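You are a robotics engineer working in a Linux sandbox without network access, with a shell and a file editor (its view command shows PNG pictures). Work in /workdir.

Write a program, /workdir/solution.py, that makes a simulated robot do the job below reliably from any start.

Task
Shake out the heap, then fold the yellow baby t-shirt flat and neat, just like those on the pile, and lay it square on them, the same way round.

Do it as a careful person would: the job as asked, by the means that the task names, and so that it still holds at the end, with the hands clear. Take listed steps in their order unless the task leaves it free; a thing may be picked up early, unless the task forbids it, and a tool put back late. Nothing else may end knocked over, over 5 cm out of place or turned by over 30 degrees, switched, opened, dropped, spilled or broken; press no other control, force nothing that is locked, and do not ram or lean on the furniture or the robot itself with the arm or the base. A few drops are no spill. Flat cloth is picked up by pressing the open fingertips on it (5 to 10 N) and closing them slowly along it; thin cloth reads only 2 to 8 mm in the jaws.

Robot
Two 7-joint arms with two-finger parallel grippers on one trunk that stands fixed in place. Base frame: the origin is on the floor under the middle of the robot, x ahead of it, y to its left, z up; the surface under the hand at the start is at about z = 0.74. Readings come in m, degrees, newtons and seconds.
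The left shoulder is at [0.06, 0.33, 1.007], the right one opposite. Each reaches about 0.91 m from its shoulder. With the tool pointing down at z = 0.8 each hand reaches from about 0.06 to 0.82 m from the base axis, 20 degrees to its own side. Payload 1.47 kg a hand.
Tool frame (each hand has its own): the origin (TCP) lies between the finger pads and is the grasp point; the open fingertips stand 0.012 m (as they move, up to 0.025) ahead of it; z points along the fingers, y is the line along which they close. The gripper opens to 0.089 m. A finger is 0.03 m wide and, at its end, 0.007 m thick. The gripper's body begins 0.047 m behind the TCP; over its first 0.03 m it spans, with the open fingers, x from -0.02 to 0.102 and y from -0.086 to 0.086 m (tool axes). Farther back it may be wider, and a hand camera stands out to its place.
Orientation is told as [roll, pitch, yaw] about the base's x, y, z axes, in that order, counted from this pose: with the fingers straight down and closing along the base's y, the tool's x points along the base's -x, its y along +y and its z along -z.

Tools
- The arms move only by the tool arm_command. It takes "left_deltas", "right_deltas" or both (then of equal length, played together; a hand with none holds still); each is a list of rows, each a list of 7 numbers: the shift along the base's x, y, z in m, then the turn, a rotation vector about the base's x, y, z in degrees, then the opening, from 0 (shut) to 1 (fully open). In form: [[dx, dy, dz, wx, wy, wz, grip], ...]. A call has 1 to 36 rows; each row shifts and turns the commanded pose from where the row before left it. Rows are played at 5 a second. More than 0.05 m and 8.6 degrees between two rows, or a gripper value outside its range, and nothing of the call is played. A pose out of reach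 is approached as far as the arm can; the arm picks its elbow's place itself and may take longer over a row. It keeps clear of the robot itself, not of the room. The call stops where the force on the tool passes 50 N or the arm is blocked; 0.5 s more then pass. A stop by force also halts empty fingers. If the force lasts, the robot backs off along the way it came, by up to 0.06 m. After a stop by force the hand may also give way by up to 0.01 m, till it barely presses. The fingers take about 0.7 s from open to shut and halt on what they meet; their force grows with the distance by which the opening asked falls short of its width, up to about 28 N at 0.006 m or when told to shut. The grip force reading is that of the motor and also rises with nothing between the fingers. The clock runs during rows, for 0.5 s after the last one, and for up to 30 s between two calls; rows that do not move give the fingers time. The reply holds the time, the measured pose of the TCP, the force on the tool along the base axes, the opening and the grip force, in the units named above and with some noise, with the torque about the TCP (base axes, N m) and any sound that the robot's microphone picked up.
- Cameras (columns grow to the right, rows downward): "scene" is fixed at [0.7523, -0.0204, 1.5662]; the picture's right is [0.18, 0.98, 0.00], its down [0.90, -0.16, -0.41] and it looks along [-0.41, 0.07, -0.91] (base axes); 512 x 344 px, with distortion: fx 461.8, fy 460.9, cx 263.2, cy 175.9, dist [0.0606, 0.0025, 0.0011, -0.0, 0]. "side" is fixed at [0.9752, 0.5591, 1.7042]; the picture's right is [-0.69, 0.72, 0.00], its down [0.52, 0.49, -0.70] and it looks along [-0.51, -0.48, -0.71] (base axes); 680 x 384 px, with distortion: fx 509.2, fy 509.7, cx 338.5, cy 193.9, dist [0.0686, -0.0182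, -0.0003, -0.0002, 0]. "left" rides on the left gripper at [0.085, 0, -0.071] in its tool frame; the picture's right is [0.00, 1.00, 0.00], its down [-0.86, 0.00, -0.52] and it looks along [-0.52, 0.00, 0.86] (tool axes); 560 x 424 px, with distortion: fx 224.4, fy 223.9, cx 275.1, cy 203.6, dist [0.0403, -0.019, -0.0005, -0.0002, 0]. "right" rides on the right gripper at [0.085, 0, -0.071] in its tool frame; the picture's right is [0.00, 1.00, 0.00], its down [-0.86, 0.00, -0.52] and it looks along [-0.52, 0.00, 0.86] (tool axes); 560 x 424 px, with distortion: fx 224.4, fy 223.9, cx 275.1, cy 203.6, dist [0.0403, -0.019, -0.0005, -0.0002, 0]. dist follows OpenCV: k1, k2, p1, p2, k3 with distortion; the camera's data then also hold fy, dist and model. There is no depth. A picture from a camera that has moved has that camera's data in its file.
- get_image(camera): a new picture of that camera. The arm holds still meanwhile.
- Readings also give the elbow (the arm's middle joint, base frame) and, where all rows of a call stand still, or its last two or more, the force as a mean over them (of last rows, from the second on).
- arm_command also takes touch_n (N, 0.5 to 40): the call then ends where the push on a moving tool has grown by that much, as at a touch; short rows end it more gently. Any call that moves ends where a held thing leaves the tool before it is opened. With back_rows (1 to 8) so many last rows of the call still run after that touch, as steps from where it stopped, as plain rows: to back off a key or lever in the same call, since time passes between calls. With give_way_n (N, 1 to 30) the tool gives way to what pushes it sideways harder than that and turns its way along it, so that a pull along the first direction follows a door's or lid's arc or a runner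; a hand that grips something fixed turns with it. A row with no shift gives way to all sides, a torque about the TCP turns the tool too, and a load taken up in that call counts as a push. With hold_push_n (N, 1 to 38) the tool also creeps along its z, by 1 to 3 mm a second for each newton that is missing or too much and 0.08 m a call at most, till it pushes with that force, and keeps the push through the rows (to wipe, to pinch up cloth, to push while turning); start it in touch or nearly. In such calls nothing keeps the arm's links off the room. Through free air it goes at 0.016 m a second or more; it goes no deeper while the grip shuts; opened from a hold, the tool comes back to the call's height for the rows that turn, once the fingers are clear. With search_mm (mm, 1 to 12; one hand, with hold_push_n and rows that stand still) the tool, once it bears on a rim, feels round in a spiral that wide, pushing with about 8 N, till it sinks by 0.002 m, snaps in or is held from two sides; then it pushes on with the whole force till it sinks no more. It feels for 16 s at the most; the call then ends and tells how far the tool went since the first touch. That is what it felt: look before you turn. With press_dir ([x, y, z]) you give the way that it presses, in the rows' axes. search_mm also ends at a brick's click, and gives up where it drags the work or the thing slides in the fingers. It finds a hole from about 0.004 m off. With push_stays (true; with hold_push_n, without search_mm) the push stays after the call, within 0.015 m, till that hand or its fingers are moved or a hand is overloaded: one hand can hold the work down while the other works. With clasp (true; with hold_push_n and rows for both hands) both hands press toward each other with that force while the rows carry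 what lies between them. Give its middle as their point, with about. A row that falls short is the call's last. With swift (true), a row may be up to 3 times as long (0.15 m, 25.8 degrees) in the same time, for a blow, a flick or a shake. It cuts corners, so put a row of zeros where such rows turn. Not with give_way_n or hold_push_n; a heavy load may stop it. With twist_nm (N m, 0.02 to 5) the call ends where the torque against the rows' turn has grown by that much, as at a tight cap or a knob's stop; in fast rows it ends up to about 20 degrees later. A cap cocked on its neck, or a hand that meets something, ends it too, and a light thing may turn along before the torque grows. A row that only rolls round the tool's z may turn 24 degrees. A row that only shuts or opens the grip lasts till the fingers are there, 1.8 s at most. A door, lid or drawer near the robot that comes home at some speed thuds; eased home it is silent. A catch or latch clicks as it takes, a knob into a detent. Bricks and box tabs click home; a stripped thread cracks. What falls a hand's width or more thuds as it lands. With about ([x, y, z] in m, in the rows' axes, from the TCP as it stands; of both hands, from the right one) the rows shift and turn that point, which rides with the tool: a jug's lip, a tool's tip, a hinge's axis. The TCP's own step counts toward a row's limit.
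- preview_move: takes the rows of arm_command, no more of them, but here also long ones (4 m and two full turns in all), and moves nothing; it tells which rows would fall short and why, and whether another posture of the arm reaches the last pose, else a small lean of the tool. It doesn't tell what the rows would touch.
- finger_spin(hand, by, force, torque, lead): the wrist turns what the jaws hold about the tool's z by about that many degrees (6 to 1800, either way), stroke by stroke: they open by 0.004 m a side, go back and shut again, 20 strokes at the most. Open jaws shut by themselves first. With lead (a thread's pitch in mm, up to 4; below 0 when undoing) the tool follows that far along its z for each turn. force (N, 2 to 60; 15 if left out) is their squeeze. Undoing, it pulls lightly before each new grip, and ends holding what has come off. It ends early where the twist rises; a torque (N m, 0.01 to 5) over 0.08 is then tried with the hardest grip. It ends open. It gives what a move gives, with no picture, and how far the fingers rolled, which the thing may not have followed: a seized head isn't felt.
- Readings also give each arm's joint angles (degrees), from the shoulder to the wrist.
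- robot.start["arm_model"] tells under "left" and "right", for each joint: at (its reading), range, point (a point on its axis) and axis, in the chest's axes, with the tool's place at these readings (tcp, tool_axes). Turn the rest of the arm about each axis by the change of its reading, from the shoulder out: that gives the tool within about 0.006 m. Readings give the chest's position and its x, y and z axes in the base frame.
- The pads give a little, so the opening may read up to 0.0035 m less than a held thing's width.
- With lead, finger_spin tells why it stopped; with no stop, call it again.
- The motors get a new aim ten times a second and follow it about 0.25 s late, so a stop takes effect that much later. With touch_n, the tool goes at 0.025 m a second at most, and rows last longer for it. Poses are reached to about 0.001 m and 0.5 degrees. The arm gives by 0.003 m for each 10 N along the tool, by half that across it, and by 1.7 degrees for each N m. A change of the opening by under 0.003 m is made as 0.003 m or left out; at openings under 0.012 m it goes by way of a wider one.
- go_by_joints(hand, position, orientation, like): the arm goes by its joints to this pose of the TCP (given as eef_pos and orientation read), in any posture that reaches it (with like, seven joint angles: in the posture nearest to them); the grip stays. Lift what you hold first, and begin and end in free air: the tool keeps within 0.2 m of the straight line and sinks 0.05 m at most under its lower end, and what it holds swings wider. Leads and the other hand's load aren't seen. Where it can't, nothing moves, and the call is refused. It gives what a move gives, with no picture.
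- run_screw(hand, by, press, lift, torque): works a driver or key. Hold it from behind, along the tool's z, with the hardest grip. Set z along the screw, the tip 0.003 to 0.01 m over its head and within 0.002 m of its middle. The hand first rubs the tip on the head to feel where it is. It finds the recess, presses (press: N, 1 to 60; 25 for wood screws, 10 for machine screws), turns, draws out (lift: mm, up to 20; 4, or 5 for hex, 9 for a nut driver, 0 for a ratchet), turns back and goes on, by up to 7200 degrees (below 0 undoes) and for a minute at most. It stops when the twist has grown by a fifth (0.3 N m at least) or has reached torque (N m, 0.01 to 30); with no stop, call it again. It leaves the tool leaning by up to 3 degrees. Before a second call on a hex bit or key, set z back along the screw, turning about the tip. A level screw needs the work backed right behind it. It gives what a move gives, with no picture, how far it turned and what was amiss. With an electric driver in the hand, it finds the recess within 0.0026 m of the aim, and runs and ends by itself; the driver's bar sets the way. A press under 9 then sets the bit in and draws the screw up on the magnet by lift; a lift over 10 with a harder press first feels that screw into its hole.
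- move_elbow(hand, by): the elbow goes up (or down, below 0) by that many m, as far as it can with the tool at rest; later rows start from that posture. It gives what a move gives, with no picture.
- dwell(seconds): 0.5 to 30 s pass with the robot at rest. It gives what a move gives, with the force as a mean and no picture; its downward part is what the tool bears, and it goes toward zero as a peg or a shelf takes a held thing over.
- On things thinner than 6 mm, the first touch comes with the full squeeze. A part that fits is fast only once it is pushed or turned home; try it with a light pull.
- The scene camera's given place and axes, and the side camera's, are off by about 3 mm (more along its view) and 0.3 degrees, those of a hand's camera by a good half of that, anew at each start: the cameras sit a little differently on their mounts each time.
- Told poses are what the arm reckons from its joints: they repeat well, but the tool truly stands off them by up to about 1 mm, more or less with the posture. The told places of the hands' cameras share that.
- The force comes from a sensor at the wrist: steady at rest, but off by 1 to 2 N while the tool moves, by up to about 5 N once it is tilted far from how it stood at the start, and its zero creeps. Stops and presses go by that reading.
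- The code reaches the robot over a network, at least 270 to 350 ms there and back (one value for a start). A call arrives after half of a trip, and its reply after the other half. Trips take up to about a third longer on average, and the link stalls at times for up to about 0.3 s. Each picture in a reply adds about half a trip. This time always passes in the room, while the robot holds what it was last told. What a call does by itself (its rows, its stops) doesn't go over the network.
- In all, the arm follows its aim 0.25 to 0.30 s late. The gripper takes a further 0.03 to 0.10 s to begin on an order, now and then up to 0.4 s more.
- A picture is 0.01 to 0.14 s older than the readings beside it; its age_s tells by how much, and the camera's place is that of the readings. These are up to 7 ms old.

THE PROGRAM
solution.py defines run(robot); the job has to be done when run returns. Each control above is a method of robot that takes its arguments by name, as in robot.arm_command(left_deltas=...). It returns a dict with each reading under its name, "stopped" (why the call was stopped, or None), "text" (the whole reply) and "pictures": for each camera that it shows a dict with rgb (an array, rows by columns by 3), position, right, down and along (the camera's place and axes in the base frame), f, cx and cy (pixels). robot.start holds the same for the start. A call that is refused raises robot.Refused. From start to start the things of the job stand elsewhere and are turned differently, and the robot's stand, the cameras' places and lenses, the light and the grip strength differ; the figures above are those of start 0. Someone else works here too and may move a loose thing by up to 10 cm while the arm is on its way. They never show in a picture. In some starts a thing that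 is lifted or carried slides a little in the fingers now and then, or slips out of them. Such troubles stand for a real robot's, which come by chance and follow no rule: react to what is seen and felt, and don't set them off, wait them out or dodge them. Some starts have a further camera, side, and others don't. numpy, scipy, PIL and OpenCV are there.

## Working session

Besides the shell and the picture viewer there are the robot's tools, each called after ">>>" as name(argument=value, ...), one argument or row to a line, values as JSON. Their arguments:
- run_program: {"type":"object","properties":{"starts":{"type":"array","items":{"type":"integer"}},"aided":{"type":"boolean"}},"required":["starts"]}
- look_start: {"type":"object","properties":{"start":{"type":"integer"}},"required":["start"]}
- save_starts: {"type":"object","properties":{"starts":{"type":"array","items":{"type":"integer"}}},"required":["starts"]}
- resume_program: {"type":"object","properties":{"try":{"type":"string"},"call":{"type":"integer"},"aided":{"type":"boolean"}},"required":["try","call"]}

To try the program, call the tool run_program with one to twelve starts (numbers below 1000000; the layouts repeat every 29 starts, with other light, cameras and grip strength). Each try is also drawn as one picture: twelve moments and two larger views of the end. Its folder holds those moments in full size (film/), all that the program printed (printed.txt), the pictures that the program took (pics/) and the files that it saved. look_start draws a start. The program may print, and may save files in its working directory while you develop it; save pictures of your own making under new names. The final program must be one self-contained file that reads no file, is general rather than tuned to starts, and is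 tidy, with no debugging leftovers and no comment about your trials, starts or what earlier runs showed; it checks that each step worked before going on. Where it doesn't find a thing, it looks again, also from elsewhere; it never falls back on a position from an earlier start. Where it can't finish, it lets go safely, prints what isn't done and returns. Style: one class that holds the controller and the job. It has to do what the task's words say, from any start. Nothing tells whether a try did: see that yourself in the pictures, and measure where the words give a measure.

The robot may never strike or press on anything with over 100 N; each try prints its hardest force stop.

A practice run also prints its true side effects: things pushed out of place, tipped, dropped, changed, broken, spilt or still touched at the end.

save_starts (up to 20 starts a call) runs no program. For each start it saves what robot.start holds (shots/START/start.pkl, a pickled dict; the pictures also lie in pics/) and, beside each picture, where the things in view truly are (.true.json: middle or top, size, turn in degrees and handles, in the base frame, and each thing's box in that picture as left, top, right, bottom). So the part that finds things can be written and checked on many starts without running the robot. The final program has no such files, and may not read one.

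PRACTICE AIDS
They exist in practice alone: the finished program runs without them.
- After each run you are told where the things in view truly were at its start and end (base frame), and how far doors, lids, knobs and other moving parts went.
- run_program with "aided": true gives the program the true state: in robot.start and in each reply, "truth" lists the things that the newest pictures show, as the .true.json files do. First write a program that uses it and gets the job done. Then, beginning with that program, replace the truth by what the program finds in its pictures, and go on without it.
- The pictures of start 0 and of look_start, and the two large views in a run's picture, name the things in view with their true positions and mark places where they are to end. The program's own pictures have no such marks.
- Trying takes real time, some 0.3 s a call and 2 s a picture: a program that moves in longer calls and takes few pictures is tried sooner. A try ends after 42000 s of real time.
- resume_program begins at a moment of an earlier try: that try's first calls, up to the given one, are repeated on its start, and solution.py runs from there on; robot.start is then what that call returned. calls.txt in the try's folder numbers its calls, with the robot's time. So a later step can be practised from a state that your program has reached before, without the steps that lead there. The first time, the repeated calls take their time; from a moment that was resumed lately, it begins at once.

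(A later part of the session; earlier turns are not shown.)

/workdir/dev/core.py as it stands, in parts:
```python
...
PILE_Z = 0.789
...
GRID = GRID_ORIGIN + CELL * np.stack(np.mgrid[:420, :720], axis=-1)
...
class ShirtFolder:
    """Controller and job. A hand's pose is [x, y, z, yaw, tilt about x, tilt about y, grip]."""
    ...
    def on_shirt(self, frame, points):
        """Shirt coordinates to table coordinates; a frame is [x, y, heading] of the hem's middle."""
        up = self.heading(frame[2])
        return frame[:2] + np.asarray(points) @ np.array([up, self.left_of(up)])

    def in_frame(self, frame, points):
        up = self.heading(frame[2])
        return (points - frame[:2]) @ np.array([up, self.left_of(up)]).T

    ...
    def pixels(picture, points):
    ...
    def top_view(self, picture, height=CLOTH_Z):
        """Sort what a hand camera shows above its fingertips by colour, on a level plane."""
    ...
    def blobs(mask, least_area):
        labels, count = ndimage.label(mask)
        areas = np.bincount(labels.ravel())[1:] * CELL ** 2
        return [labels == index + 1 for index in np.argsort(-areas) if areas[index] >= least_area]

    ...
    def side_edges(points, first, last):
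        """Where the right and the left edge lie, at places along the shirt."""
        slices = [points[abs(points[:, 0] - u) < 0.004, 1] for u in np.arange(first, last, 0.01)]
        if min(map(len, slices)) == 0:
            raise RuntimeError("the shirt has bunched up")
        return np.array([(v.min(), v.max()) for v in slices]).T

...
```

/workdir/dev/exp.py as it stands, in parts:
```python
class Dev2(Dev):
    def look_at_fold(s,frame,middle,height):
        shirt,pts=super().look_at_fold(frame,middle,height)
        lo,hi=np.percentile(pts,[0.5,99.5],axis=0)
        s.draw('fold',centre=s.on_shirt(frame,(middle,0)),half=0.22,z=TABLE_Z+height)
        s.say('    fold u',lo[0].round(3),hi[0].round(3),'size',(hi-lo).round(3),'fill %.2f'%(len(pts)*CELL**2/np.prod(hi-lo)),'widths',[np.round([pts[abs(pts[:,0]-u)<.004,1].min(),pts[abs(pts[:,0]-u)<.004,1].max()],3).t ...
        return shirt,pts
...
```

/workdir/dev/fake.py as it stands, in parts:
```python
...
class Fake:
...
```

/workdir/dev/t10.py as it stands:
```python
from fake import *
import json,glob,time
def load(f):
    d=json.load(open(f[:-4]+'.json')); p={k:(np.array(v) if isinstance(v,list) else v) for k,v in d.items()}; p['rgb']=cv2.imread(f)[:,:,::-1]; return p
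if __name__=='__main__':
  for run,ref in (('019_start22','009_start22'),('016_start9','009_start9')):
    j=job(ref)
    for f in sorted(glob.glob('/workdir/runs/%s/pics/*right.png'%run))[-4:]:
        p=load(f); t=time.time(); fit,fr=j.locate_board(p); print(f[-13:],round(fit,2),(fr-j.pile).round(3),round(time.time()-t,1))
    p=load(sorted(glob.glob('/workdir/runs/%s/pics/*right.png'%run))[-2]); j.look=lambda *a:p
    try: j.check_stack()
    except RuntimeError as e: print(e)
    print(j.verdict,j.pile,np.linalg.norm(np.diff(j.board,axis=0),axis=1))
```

```bash
cd /workdir; cmp solution.py dev/core.py && echo same; ls runs | tail -14; ls runs/027_start116 runs/027_start116/film runs/027_start116/pics; cd dev; cat > fin.py <<'E'
from t10 import *
TRUE={116:(0.553,-0.278,-87),117:(0.419,-0.295,-72),118:(0.459,-0.311,-121),119:(0.465,-0.294,-64),120:(0.48,-0.338,-60),126:(0.609,-0.361,-107),
129:(0.535,-0.335,-83),130:(0.545,-0.331,-80),131:(0.551,-0.276,-99),135:(0.558,-0.238,-82),137:(0.531,-0.412,-86),141:(0.518,-0.319,-54)}
NECK={116:(0.641,-0.29),117:(0.505,-0.255),118:(0.516,-0.371),119:(0.535,-0.253),120:(0.549,-0.297),126:(0.703,-0.373),129:(0.626,-0.321),130:(0.625,-0.315),131:(0.628,-0.307),135:(0.646,-0.223),137:(0.625,-0.399),141:(0.592,-0.283)}
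j=ShirtFolder(Fake()); ims=[]
for n,(x,y,a) in TRUE.items():
    d=glob.glob('/workdir/runs/*_start%d'%n)[-1]; p=load(sorted(glob.glob(d+'/pics/*right.png'))[-1]); fr=np.array([x,y,a+90.]); z=PILE_Z+0.015
    v=j.top_view(p,z); b=min(j.blobs(v['cloth'],0.01),key=lambda b:np.linalg.norm(GRID[b].mean(0)-fr[:2])); P=j.in_frame(fr,GRID[b])
    lo,hi=P.min(0),P.max(0); half=np.array([.178,.163])/2
    r,l=j.side_edges(P,-0.06,0.061); bk,_=j.side_edges(P[:,::-1],-0.05,0.051)
    rect=cv2.minAreaRect((P*1e3).astype('f4'))
    print(n,'size',((hi-lo)*1e3).round(),'edges beyond pile (back,right,front,left)',(np.r_[-lo-half,hi-half]*1e3).round(),'bulge',[round(1e3*(e.max()-np.median(e))) for e in(-r,l,-bk)],'turn %.0f'%((rect[2]+45)%90-45),'fill %.2f'%(len(P)*4/np.prod(np.add(rect[1],1))),'neck',(j.in_frame(fr,np.array(NECK[n]))*1e3).round())
    s=0.00058; g=j.on_shirt(fr,np.stack(np.mgrid[:480,:480],-1)*-s+240*s)
    u,w=j.pixels(p,np.dstack([g,np.full(g.shape[:2],z)])); im=cv2.remap(np.ascontiguousarray(p['rgb'][:,:,::-1]),u.astype('f4'),w.astype('f4'),cv2.INTER_CUBIC)
    h=(half/s).astype(int); cv2.rectangle(im,(240-h[1],240-h[0]),(240+h[1],240+h[0]),(255,0,0),1); cv2.putText(im,str(n),(6,22),0,0.7,(0,0,255),2); ims.append(im)
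cv2.imwrite('/workdir/viz/final_top.jpg',np.vstack([np.hstack(ims[i:i+4]) for i in range(0,12,4)]),[1,92])
E
python3 fin.py
```

```text
same
026_start47
026_start7
027_start116
027_start117
027_start118
027_start119
027_start120
027_start126
027_start129
027_start130
027_start131
027_start135
027_start137
027_start141
runs/027_start116:
calls.txt
film
film.png
pics
printed.txt
solution.py

runs/027_start116/film:
00_0s.png
01_19s.png
02_41s.png
03_69s.png
04_91s.png
05_113s.png
06_139s.png
07_171s.png
08_212s.png
09_265s.png
10_312s.png
11_366s.png

runs/027_start116/pics:
000_left.json
000_left.png
000_right.json
000_right.png
000_scene.json
000_scene.png
000_side.json
000_side.png
002_right.json
002_right.png
005_right.json
005_right.png
007_left.json
007_left.png
010_left.json
010_left.png
023_left.json
023_left.png
035_right.json
035_right.png
051_left.json
051_left.png
066_left.json
066_left.png
081_left.json
081_left.png
094_left.json
094_left.png
103_left.json
103_left.png
106_left.json
106_left.png
111_left.json
111_left.png
120_left.json
120_left.png
123_left.json
123_left.png
129_left.json
129_left.png
138_right.json
138_right.png
141_right.json
141_right.png
146_right.json
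146_right.png
162_right.json
162_right.png
116 size [193. 167.] edges beyond pile (back,right,front,left) [7. 4. 8. 1.] bulge [5, 3, 2] turn -7 fill 0.90 neck [ 87. -17.]
117 size [191. 162.] edges beyond pile (back,right,front,left) [  5. -11.   8.  10.] bulge [1, 1, 3] turn 0 fill 0.91 neck [94. 11.]
118 size [186. 179.] edges beyond pile (back,right,front,left) [ 6. 12.  2.  5.] bulge [4, 7, 1] turn -8 fill 0.89 neck [ 80. -22.]
119 size [181. 164.] edges beyond pile (back,right,front,left) [  7. -11.  -4.  11.] bulge [2, 3, 1] turn 4 fill 0.89 neck [81.  6.]
120 size [182. 169.] edges beyond pile (back,right,front,left) [10.  3. -6.  3.] bulge [4, 1, 1] turn -1 fill 0.88 neck [80.  1.]
126 size [186. 169.] edges beyond pile (back,right,front,left) [ -2. -10.  10.  15.] bulge [1, 3, 2] turn -0 fill 0.89 neck [93. 16.]
129 size [185. 167.] edges beyond pile (back,right,front,left) [ 4. -8.  3. 12.] bulge [3, 2, 2] turn -2 fill 0.92 neck [92.  3.]
130 size [183. 168.] edges beyond pile (back,right,front,left) [ 5.  2. -0.  3.] bulge [5, 3, 3] turn -1 fill 0.87 neck [82.  2.]
131 size [182. 171.] edges beyond pile (back,right,front,left) [1. 8. 3. 0.] bulge [6, 2, 1] turn -7 fill 0.89 neck [ 81. -19.]
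135 size [189. 181.] edges beyond pile (back,right,front,left) [ 4.  3.  6. 15.] bulge [5, 3, 2] turn -7 fill 0.91 neck [89.  3.]
137 size [190. 179.] edges beyond pile (back,right,front,left) [ 2.  6. 10. 10.] bulge [9, 4, 2] turn -4 fill 0.89 neck [95.  6.]
141 size [184. 167.] edges beyond pile (back,right,front,left) [10.  5. -4. -0.] bulge [3, 6, 5] turn -4 fill 0.90 neck [ 81. -14.]
```

View /workdir/viz/final_top.jpg

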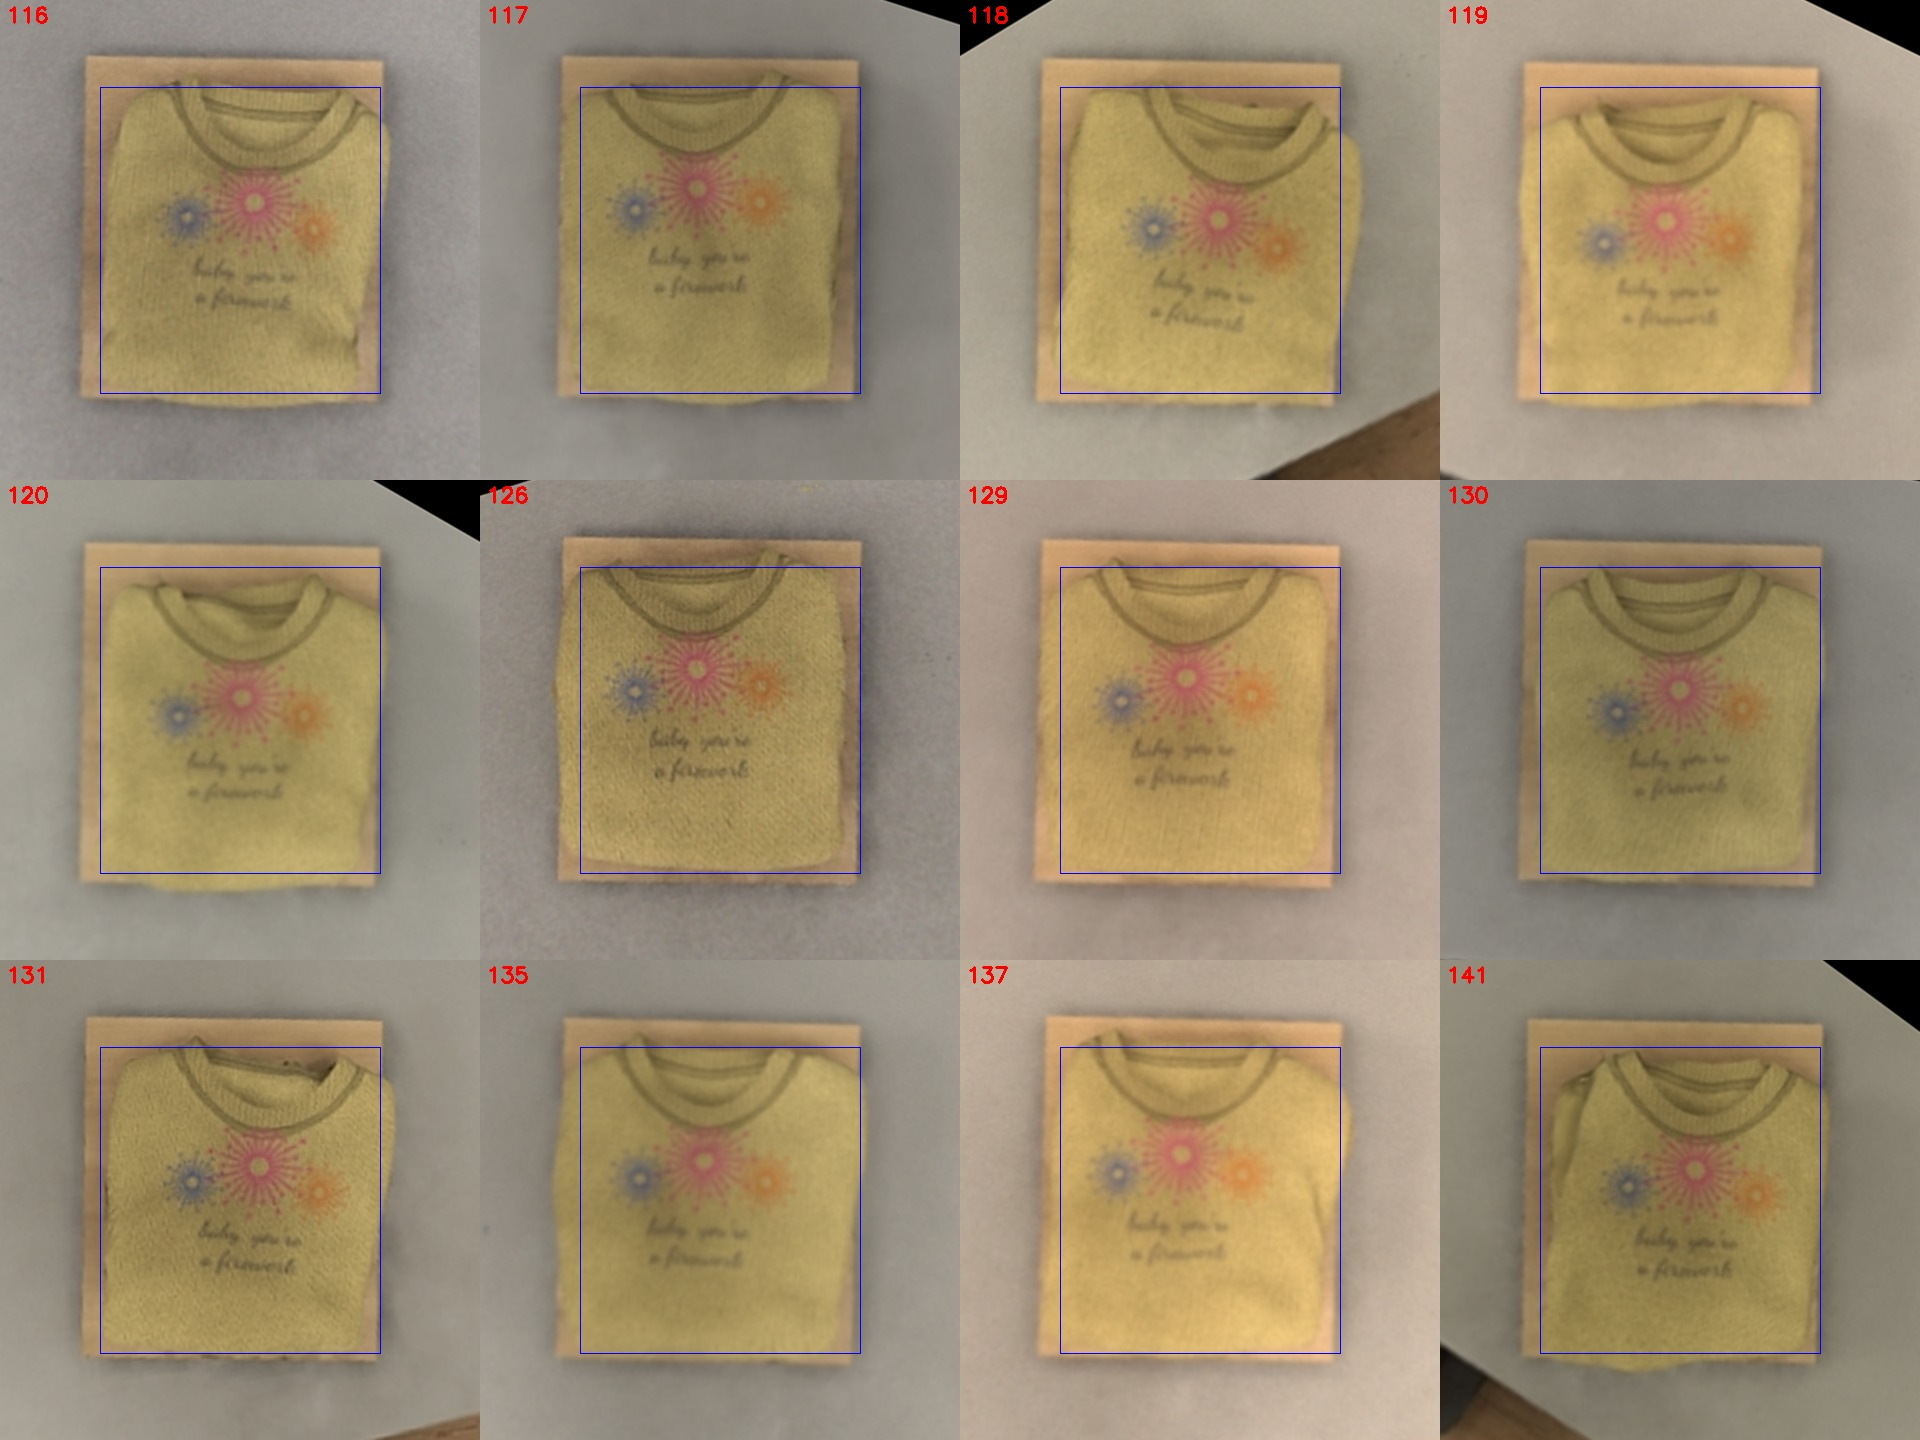

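View /workdir/runs/027_start141/film.png

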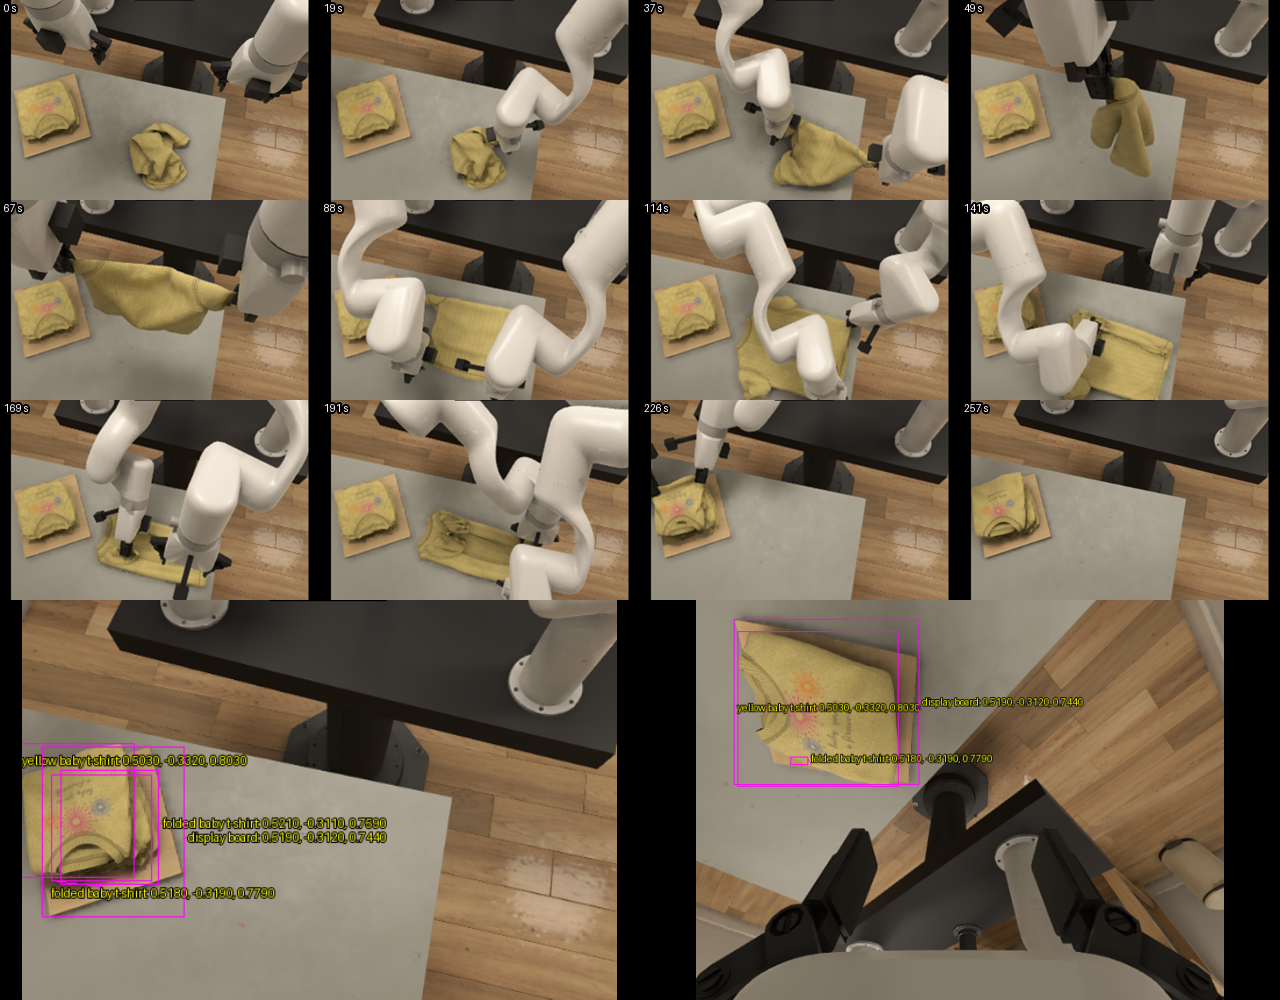

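```bash
cd /workdir; python3 - <<'E'
import cv2,glob,numpy as np
ims=[]
for d in sorted(glob.glob('runs/027_*')):
    im=cv2.imread(sorted(glob.glob(d+'/film/*.png'))[-1]); f=im.astype(float)+6
    y=np.log(f[...,1]/f[...,0]); r=np.log(f[...,2]/f[...,1]); m=cv2.erode(((y>0.3)&(r<0.4*y)).astype('u1'),np.ones((5,5)))
    c=np.median(np.argwhere(m),0); im=cv2.resize(cv2.getRectSubPix(im,(190,190),(float(c[1]),float(c[0]))),(470,470),interpolation=cv2.INTER_CUBIC)
    cv2.putText(im,d[-3:],(6,22),0,0.7,(0,0,255),2); ims.append(im)
cv2.imwrite('viz/final_slant.jpg',np.vstack([np.hstack(ims[i:i+4]) for i in range(0,12,4)]))
E
```

```text
numpy/_core/fromnumeric.py:3860: RuntimeWarning: Mean of empty slice.
  return _methods._mean(a, axis=axis, dtype=dtype,
numpy/_core/_methods.py:136: RuntimeWarning: invalid value encountered in divide
  ret = um.true_divide(
bash:  8410 Segmentation fault         python3 - <<'E'
import cv2,glob,numpy as np
ims=[]
for d in sorted(glob.glob('runs/027_*')):
    im=cv2.imread(sorted(glob.glob(d+'/film/*.png'))[-1]); f=im.astype(float)+6
    y=np.log(f[...,1]/f[...,0]); r=np.log(f[...,2]/f[...,1]); m=cv2.erode(((y>0.3)&(r<0.4*y)).astype('u1'),np.ones((5,5)))
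    c=np.median(np.argwhere(m),0); im=cv2.resize(cv2.getRectSubPix(im,(190,190),(float(c[1]),float(c[0]))),(470,470),interpolation=cv2.INTER_CUBIC)
    cv2.putText(im,d[-3:],(6,22),0,0.7,(0,0,255),2); ims.append(im)
cv2.imwrite('viz/final_slant.jpg',np.vstack([np.hstack(ims[i:i+4]) for i in range(0,12,4)]))
E
```

View /workdir/viz/final_slant.jpg

```text
The path /workdir/viz/final_slant.jpg does not exist. Please provide a valid path.
```

>>> run_program(
  starts=[150,151,152,153,154,156,161,163,167,168,169,171],
)

```text
start 150: the program ran to its end; ended at 864 s after 293 calls; force stops 0; side effects: none; picture: runs/028_start150/film.png
truly, at the start (base frame, m): yellow baby t-shirt middle [0.558, 0.021, 0.762], its own corners (two of the hem, then the upper outer ends) [[0.531, -0.027, 0.742], [0.501, 0.033, 0.742], [0.529, 0.068, 0.741], [0.625, -0.057, 0.741]], the middle of its top edge [0.551, 0.05, 0.77], 28% lying open; folded baby t-shirt middle [0.508, -0.434, 0.779], turned -87.0 degrees; folded baby t-shirt middle [0.517, -0.43, 0.759], turned -90.0 degrees; display board middle [0.513, -0.429, 0.744], turned -88.0 degrees
truly, at the end (base frame, m): yellow baby t-shirt middle [0.486, -0.433, 0.802], its own corners (two of the hem, then the upper outer ends) [[0.556, -0.398, 0.793], [0.536, -0.465, 0.799], [0.521, -0.444, 0.8], [0.483, -0.383, 0.798]], the middle of its top edge [0.582, -0.428, 0.791], 29% lying open; folded baby t-shirt middle [0.508, -0.434, 0.779], turned -87.0 degrees; folded baby t-shirt middle [0.517, -0.43, 0.759], turned -90.0 degrees; display board middle [0.513, -0.429, 0.744], turned -88.0 degrees
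The shirt lies folded on the pile.

start 151: the program ran to its end; ended at 554 s after 194 calls; force stops 0; side effects: none; picture: runs/028_start151/film.png
truly, at the start (base frame, m): yellow baby t-shirt middle [0.475, 0.016, 0.771], its own corners (two of the hem, then the upper outer ends) [[0.529, 0.042, 0.742], [0.485, 0.038, 0.742], [0.396, 0.067, 0.744], [0.496, -0.088, 0.741]], the middle of its top edge [0.392, -0.025, 0.75], 25% lying open; folded baby t-shirt middle [0.47, -0.413, 0.779], turned -99.0 degrees; folded baby t-shirt middle [0.478, -0.416, 0.759], turned -102.0 degrees; display board middle [0.476, -0.408, 0.744], turned -101.0 degrees
truly, at the end (base frame, m): yellow baby t-shirt middle [0.462, -0.411, 0.801], its own corners (two of the hem, then the upper outer ends) [[0.529, -0.396, 0.795], [0.501, -0.473, 0.797], [0.501, -0.421, 0.801], [0.497, -0.384, 0.798]], the middle of its top edge [0.556, -0.443, 0.789], 31% lying open; folded baby t-shirt middle [0.47, -0.413, 0.779], turned -99.0 degrees; folded baby t-shirt middle [0.478, -0.416, 0.759], turned -102.0 degrees; display board middle [0.476, -0.408, 0.744], turned -101.0 degrees
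Trying again: the arm was stopped: stopped in row 5 (right hand): the held thing left the tool; the commanded pose is now the measured one
The shirt lies folded on the pile.

start 152: the program ran to its end; ended at 339 s after 128 calls; force stops 0; side effects: none; picture: runs/028_start152/film.png
truly, at the start (base frame, m): yellow baby t-shirt middle [0.566, 0.022, 0.762], its own corners (two of the hem, then the upper outer ends) [[0.538, -0.024, 0.742], [0.509, 0.036, 0.742], [0.538, 0.071, 0.741], [0.631, -0.057, 0.741]], the middle of its top edge [0.559, 0.051, 0.77], 28% lying open; folded baby t-shirt middle [0.498, -0.354, 0.779], turned -115.0 degrees; folded baby t-shirt middle [0.506, -0.358, 0.759], turned -118.0 degrees; display board middle [0.505, -0.352, 0.744], turned -117.0 degrees
truly, at the end (base frame, m): yellow baby t-shirt middle [0.498, -0.348, 0.801], its own corners (two of the hem, then the upper outer ends) [[0.564, -0.358, 0.796], [0.513, -0.438, 0.796], [0.475, -0.397, 0.798], [0.541, -0.304, 0.801]], the middle of its top edge [0.587, -0.387, 0.784], 31% lying open; folded baby t-shirt middle [0.498, -0.354, 0.779], turned -116.0 degrees; folded baby t-shirt middle [0.506, -0.358, 0.759], turned -118.0 degrees; display board middle [0.505, -0.352, 0.744], turned -117.0 degrees
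The shirt lies folded on the pile.

start 153: the program ran to its end; ended at 343 s after 126 calls; force stops 0; side effects: none; picture: runs/028_start153/film.png
truly, at the start (base frame, m): yellow baby t-shirt middle [0.461, 0.053, 0.771], its own corners (two of the hem, then the upper outer ends) [[0.512, 0.083, 0.742], [0.468, 0.076, 0.742], [0.377, 0.097, 0.744], [0.49, -0.049, 0.741]], the middle of its top edge [0.382, 0.005, 0.75], 25% lying open; folded baby t-shirt middle [0.505, -0.373, 0.779], turned -116.0 degrees; folded baby t-shirt middle [0.513, -0.375, 0.759], turned -119.0 degrees; display board middle [0.513, -0.371, 0.744], turned -117.0 degrees
truly, at the end (base frame, m): yellow baby t-shirt middle [0.497, -0.364, 0.802], its own corners (two of the hem, then the upper outer ends) [[0.566, -0.354, 0.797], [0.52, -0.432, 0.797], [0.483, -0.386, 0.802], [0.527, -0.323, 0.798]], the middle of its top edge [0.589, -0.415, 0.786], 31% lying open; folded baby t-shirt middle [0.505, -0.373, 0.779], turned -116.0 degrees; folded baby t-shirt middle [0.513, -0.375, 0.759], turned -119.0 degrees; display board middle [0.513, -0.371, 0.744], turned -117.0 degrees
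The shirt lies folded on the pile.

start 154: the program ran to its end; ended at 984 s after 340 calls; force stops 0; side effects: none; picture: runs/028_start154/film.png
truly, at the start (base frame, m): yellow baby t-shirt middle [0.559, 0.063, 0.762], its own corners (two of the hem, then the upper outer ends) [[0.536, 0.014, 0.742], [0.501, 0.072, 0.742], [0.527, 0.109, 0.741], [0.632, -0.01, 0.741]], the middle of its top edge [0.55, 0.092, 0.77], 28% lying open; folded baby t-shirt middle [0.553, -0.352, 0.779], turned -57.0 degrees; folded baby t-shirt middle [0.557, -0.341, 0.759], turned -59.0 degrees; display board middle [0.555, -0.345, 0.744], turned -58.0 degrees
truly, at the end (base frame, m): yellow baby t-shirt middle [0.535, -0.35, 0.803], its own corners (two of the hem, then the upper outer ends) [[0.565, -0.286, 0.794], [0.591, -0.358, 0.797], [0.557, -0.372, 0.797], [0.519, -0.321, 0.797]], the middle of its top edge [0.626, -0.294, 0.788], 31% lying open; folded baby t-shirt middle [0.553, -0.352, 0.779], turned -57.0 degrees; folded baby t-shirt middle [0.557, -0.341, 0.759], turned -59.0 degrees; display board middle [0.555, -0.345, 0.744], turned -58.0 degrees
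Trying again: the left hand holds no cloth
Trying again: the arm was stopped: stopped in row 5 (right hand): the held thing left the tool; the commanded pose is now the measured one
The shirt lies folded on the pile.

start 156: the program ran to its end; ended at 632 s after 232 calls; force stops 0; side effects: none; picture: runs/028_start156/film.png
truly, at the start (base frame, m): yellow baby t-shirt middle [0.533, 0.302, 0.771], its own corners (two of the hem, then the upper outer ends) [[0.582, 0.336, 0.742], [0.539, 0.325, 0.742], [0.447, 0.34, 0.744], [0.57, 0.203, 0.741]], the middle of its top edge [0.458, 0.248, 0.75], 25% lying open; folded baby t-shirt middle [0.523, -0.131, 0.779], turned -84.0 degrees; folded baby t-shirt middle [0.531, -0.129, 0.759], turned -87.0 degrees; display board middle [0.528, -0.126, 0.744], turned -86.0 degrees
truly, at the end (base frame, m): yellow baby t-shirt middle [0.506, -0.129, 0.804], its own corners (two of the hem, then the upper outer ends) [[0.562, -0.084, 0.794], [0.555, -0.15, 0.796], [0.538, -0.148, 0.809], [0.512, -0.082, 0.799]], the middle of its top edge [0.61, -0.134, 0.793], 31% lying open; folded baby t-shirt middle [0.523, -0.131, 0.779], turned -85.0 degrees; folded baby t-shirt middle [0.531, -0.129, 0.759], turned -87.0 degrees; display board middle [0.528, -0.126, 0.744], turned -86.0 degrees
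The shirt lies folded on the pile.

start 161: the program ran to its end; ended at 301 s after 116 calls; force stops 0; side effects: none; picture: runs/028_start161/film.png
truly, at the start (base frame, m): yellow baby t-shirt middle [0.518, 0.026, 0.762], its own corners (two of the hem, then the upper outer ends) [[0.485, -0.018, 0.742], [0.462, 0.045, 0.742], [0.494, 0.077, 0.741], [0.574, -0.06, 0.741]], the middle of its top edge [0.513, 0.056, 0.77], 28% lying open; folded baby t-shirt middle [0.414, -0.388, 0.779], turned -101.0 degrees; folded baby t-shirt middle [0.422, -0.39, 0.759], turned -103.0 degrees; display board middle [0.42, -0.384, 0.744], turned -102.0 degrees
truly, at the end (base frame, m): yellow baby t-shirt middle [0.396, -0.377, 0.803], its own corners (two of the hem, then the upper outer ends) [[0.486, -0.345, 0.795], [0.445, -0.436, 0.792], [0.398, -0.431, 0.803], [0.392, -0.367, 0.799]], the middle of its top edge [0.487, -0.385, 0.793], 29% lying open; folded baby t-shirt middle [0.414, -0.388, 0.779], turned -101.0 degrees; folded baby t-shirt middle [0.422, -0.39, 0.759], turned -103.0 degrees; display board middle [0.42, -0.384, 0.744], turned -102.0 degrees
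The shirt lies folded on the pile.

start 163: the program ran to its end; ended at 315 s after 112 calls; force stops 0; side effects: none; picture: runs/028_start163/film.png
truly, at the start (base frame, m): yellow baby t-shirt middle [0.579, 0.039, 0.762], its own corners (two of the hem, then the upper outer ends) [[0.552, -0.008, 0.742], [0.522, 0.052, 0.742], [0.551, 0.087, 0.741], [0.645, -0.04, 0.741]], the middle of its top edge [0.572, 0.068, 0.77], 28% lying open; folded baby t-shirt middle [0.576, -0.388, 0.779], turned -80.0 degrees; folded baby t-shirt middle [0.584, -0.377, 0.759], turned -82.0 degrees; display board middle [0.58, -0.382, 0.744], turned -81.0 degrees
truly, at the end (base frame, m): yellow baby t-shirt middle [0.563, -0.383, 0.802], its own corners (two of the hem, then the upper outer ends) [[0.614, -0.334, 0.791], [0.622, -0.431, 0.793], [0.587, -0.439, 0.799], [0.561, -0.318, 0.798]], the middle of its top edge [0.663, -0.369, 0.79], 31% lying open; folded baby t-shirt middle [0.576, -0.388, 0.779], turned -80.0 degrees; folded baby t-shirt middle [0.584, -0.377, 0.759], turned -82.0 degrees; display board middle [0.58, -0.382, 0.744], turned -81.0 degrees
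The shirt lies folded on the pile.

start 167: the program ran to its end; ended at 299 s after 115 calls; force stops 0; side effects: none; picture: runs/028_start167/film.png
truly, at the start (base frame, m): yellow baby t-shirt middle [0.412, 0.217, 0.771], its own corners (two of the hem, then the upper outer ends) [[0.464, 0.247, 0.742], [0.42, 0.239, 0.742], [0.329, 0.262, 0.744], [0.441, 0.115, 0.741]], the middle of its top edge [0.333, 0.169, 0.75], 25% lying open; folded baby t-shirt middle [0.388, -0.26, 0.779], turned -59.0 degrees; folded baby t-shirt middle [0.392, -0.251, 0.759], turned -62.0 degrees; display board middle [0.39, -0.253, 0.744], turned -60.0 degrees
truly, at the end (base frame, m): yellow baby t-shirt middle [0.367, -0.263, 0.803], its own corners (two of the hem, then the upper outer ends) [[0.402, -0.219, 0.791], [0.423, -0.265, 0.793], [0.359, -0.278, 0.801], [0.349, -0.209, 0.803]], the middle of its top edge [0.453, -0.218, 0.794], 30% lying open; folded baby t-shirt middle [0.388, -0.26, 0.779], turned -59.0 degrees; folded baby t-shirt middle [0.392, -0.251, 0.759], turned -62.0 degrees; display board middle [0.39, -0.253, 0.744], turned -60.0 degrees
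The shirt lies folded on the pile.

start 168: the program ran to its end; ended at 293 s after 112 calls; force stops 0; side effects: none; picture: runs/028_start168/film.png
truly, at the start (base frame, m): yellow baby t-shirt middle [0.549, -0.037, 0.762], its own corners (two of the hem, then the upper outer ends) [[0.582, 0.007, 0.742], [0.605, -0.056, 0.742], [0.573, -0.088, 0.741], [0.492, 0.049, 0.741]], the middle of its top edge [0.553, -0.066, 0.77], 28% lying open; folded baby t-shirt middle [0.5, -0.416, 0.779], turned -95.0 degrees; folded baby t-shirt middle [0.508, -0.413, 0.759], turned -98.0 degrees; display board middle [0.506, -0.411, 0.744], turned -96.0 degrees
truly, at the end (base frame, m): yellow baby t-shirt middle [0.49, -0.414, 0.801], its own corners (two of the hem, then the upper outer ends) [[0.55, -0.384, 0.794], [0.542, -0.462, 0.792], [0.502, -0.459, 0.802], [0.519, -0.394, 0.799]], the middle of its top edge [0.59, -0.432, 0.789], 31% lying open; folded baby t-shirt middle [0.5, -0.416, 0.779], turned -95.0 degrees; folded baby t-shirt middle [0.508, -0.413, 0.759], turned -98.0 degrees; display board middle [0.506, -0.411, 0.744], turned -96.0 degrees
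The shirt lies folded on the pile.

start 169: the program ran to its end; ended at 358 s after 126 calls; force stops 0; side effects: none; picture: runs/028_start169/film.png
truly, at the start (base frame, m): yellow baby t-shirt middle [0.577, 0.021, 0.771], its own corners (two of the hem, then the upper outer ends) [[0.63, 0.048, 0.742], [0.586, 0.044, 0.742], [0.497, 0.072, 0.744], [0.599, -0.082, 0.741]], the middle of its top edge [0.494, -0.021, 0.75], 25% lying open; folded baby t-shirt middle [0.547, -0.404, 0.779], turned -117.0 degrees; folded baby t-shirt middle [0.554, -0.408, 0.759], turned -120.0 degrees; display board middle [0.554, -0.403, 0.744], turned -118.0 degrees
truly, at the end (base frame, m): yellow baby t-shirt middle [0.552, -0.393, 0.801], its own corners (two of the hem, then the upper outer ends) [[0.632, -0.362, 0.797], [0.564, -0.456, 0.793], [0.542, -0.459, 0.8], [0.585, -0.345, 0.801]], the middle of its top edge [0.637, -0.434, 0.778], 33% lying open; folded baby t-shirt middle [0.547, -0.404, 0.779], turned -117.0 degrees; folded baby t-shirt middle [0.554, -0.408, 0.759], turned -120.0 degrees; display board middle [0.554, -0.403, 0.744], turned -118.0 degrees
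The shirt lies folded on the pile.

start 171: the program ran to its end; ended at 294 s after 116 calls; force stops 0; side effects: none; picture: runs/028_start171/film.png
truly, at the start (base frame, m): yellow baby t-shirt middle [0.562, -0.037, 0.762], its own corners (two of the hem, then the upper outer ends) [[0.592, 0.008, 0.742], [0.618, -0.054, 0.742], [0.588, -0.087, 0.741], [0.5, 0.045, 0.741]], the middle of its top edge [0.568, -0.067, 0.77], 28% lying open; folded baby t-shirt middle [0.499, -0.412, 0.779], turned -70.0 degrees; folded baby t-shirt middle [0.505, -0.4, 0.759], turned -73.0 degrees; display board middle [0.502, -0.406, 0.744], turned -72.0 degrees
truly, at the end (base frame, m): yellow baby t-shirt middle [0.483, -0.411, 0.803], its own corners (two of the hem, then the upper outer ends) [[0.531, -0.363, 0.792], [0.555, -0.447, 0.799], [0.518, -0.456, 0.8], [0.457, -0.366, 0.799]], the middle of its top edge [0.576, -0.365, 0.791], 30% lying open; folded baby t-shirt middle [0.498, -0.412, 0.779], turned -70.0 degrees; folded baby t-shirt middle [0.505, -0.4, 0.759], turned -73.0 degrees; display board middle [0.502, -0.406, 0.744], turned -72.0 degrees
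The shirt lies folded on the pile.
```

```bash
cd /workdir/dev; python3 - <<'E'
s=open('fin.py').read()
s=s.replace("j=ShirtFolder(Fake()); ims=[]","""OLD=dict(TRUE)
TRUE={150:(0.508,-0.434,-87),151:(0.47,-0.413,-99),152:(0.498,-0.354,-116),153:(0.505,-0.373,-116),154:(0.553,-0.352,-57),156:(0.523,-0.131,-85),161:(0.414,-0.388,-101),163:(0.576,-0.388,-80),167:(0.388,-0.26,-59),168:(0.5,-0.416,-95),169:(0.547,-0.404,-117),171:(0.498,-0.412,-70)}
NECK={150:(0.582,-0.428),151:(0.556,-0.443),152:(0.587,-0.387),153:(0.589,-0.415),154:(0.626,-0.294),156:(0.61,-0.134),161:(0.487,-0.385),163:(0.663,-0.369),167:(0.453,-0.218),168:(0.59,-0.432),169:(0.637,-0.434),171:(0.576,-0.365)}
j=ShirtFolder(Fake()); ims=[]""").replace('final_top','final_top2')
s+='''
ims=[]
for n,(x,y,a) in {**OLD,**TRUE}.items():
    d=glob.glob('/workdir/runs/*_start%d'%n)[-1]; p=load(d+'/pics/000_scene.png'); im=cv2.imread(sorted(glob.glob(d+'/film/*.png'))[-1]); k=im.shape[1]/p['rgb'].shape[1]
    u,v=j.pixels(p,np.array([x,y,0.79])); w=int(190*k)
    im=cv2.resize(cv2.getRectSubPix(im,(w,w),(float(u*k),float(v*k))),(330,330),interpolation=cv2.INTER_CUBIC); cv2.putText(im,str(n),(6,22),0,0.7,(0,0,255),2); ims.append(im)
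cv2.imwrite('/workdir/viz/final_slant.jpg',np.vstack([np.hstack(ims[i:i+6]) for i in range(0,24,6)]),[1,92])
'''
open('fin2.py','w').write(s)
E
python3 fin2.py
```

```text
150 size [186. 163.] edges beyond pile (back,right,front,left) [13. -3. -5.  3.] bulge [2, 2, 2] turn -3 fill 0.89 neck [74.  2.]
151 size [192. 182.] edges beyond pile (back,right,front,left) [ 7. 14.  7.  5.] bulge [9, 5, 1] turn -8 fill 0.89 neck [ 90. -16.]
152 size [180. 170.] edges beyond pile (back,right,front,left) [-5.  1.  7.  6.] bulge [7, 1, 2] turn 0 fill 0.89 neck [94.  9.]
153 size [192. 165.] edges beyond pile (back,right,front,left) [ 3. -1. 11.  3.] bulge [4, 1, 1] turn -5 fill 0.89 neck [94. -1.]
154 size [194. 165.] edges beyond pile (back,right,front,left) [ 6. -7. 10.  9.] bulge [2, 1, 4] turn -0 fill 0.90 neck [93.  9.]
156 size [196. 173.] edges beyond pile (back,right,front,left) [8. 6. 9. 4.] bulge [6, 1, 2] turn 1 fill 0.85 neck [ 86. -11.]
161 size [178. 167.] edges beyond pile (back,right,front,left) [ 7. -9. -7. 13.] bulge [2, 5, 2] turn 1 fill 0.87 neck [71. 17.]
163 size [188. 164.] edges beyond pile (back,right,front,left) [ 3. -5.  7.  6.] bulge [5, 2, 1] turn -2 fill 0.90 neck [89.  4.]
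167 size [184. 163.] edges beyond pile (back,right,front,left) [ 10. -11.  -5.  10.] bulge [1, 2, 2] turn 0 fill 0.90 neck [77.  3.]
168 size [189. 172.] edges beyond pile (back,right,front,left) [3. 6. 8. 3.] bulge [8, 6, 2] turn -6 fill 0.89 neck [91. -8.]
169 size [180. 182.] edges beyond pile (back,right,front,left) [-1. -5.  4. 24.] bulge [6, 4, 0] turn -1 fill 0.90 neck [94. 14.]
171 size [191. 158.] edges beyond pile (back,right,front,left) [ 3. -9. 10.  4.] bulge [1, 4, 3] turn -0 fill 0.89 neck [89. 17.]
```

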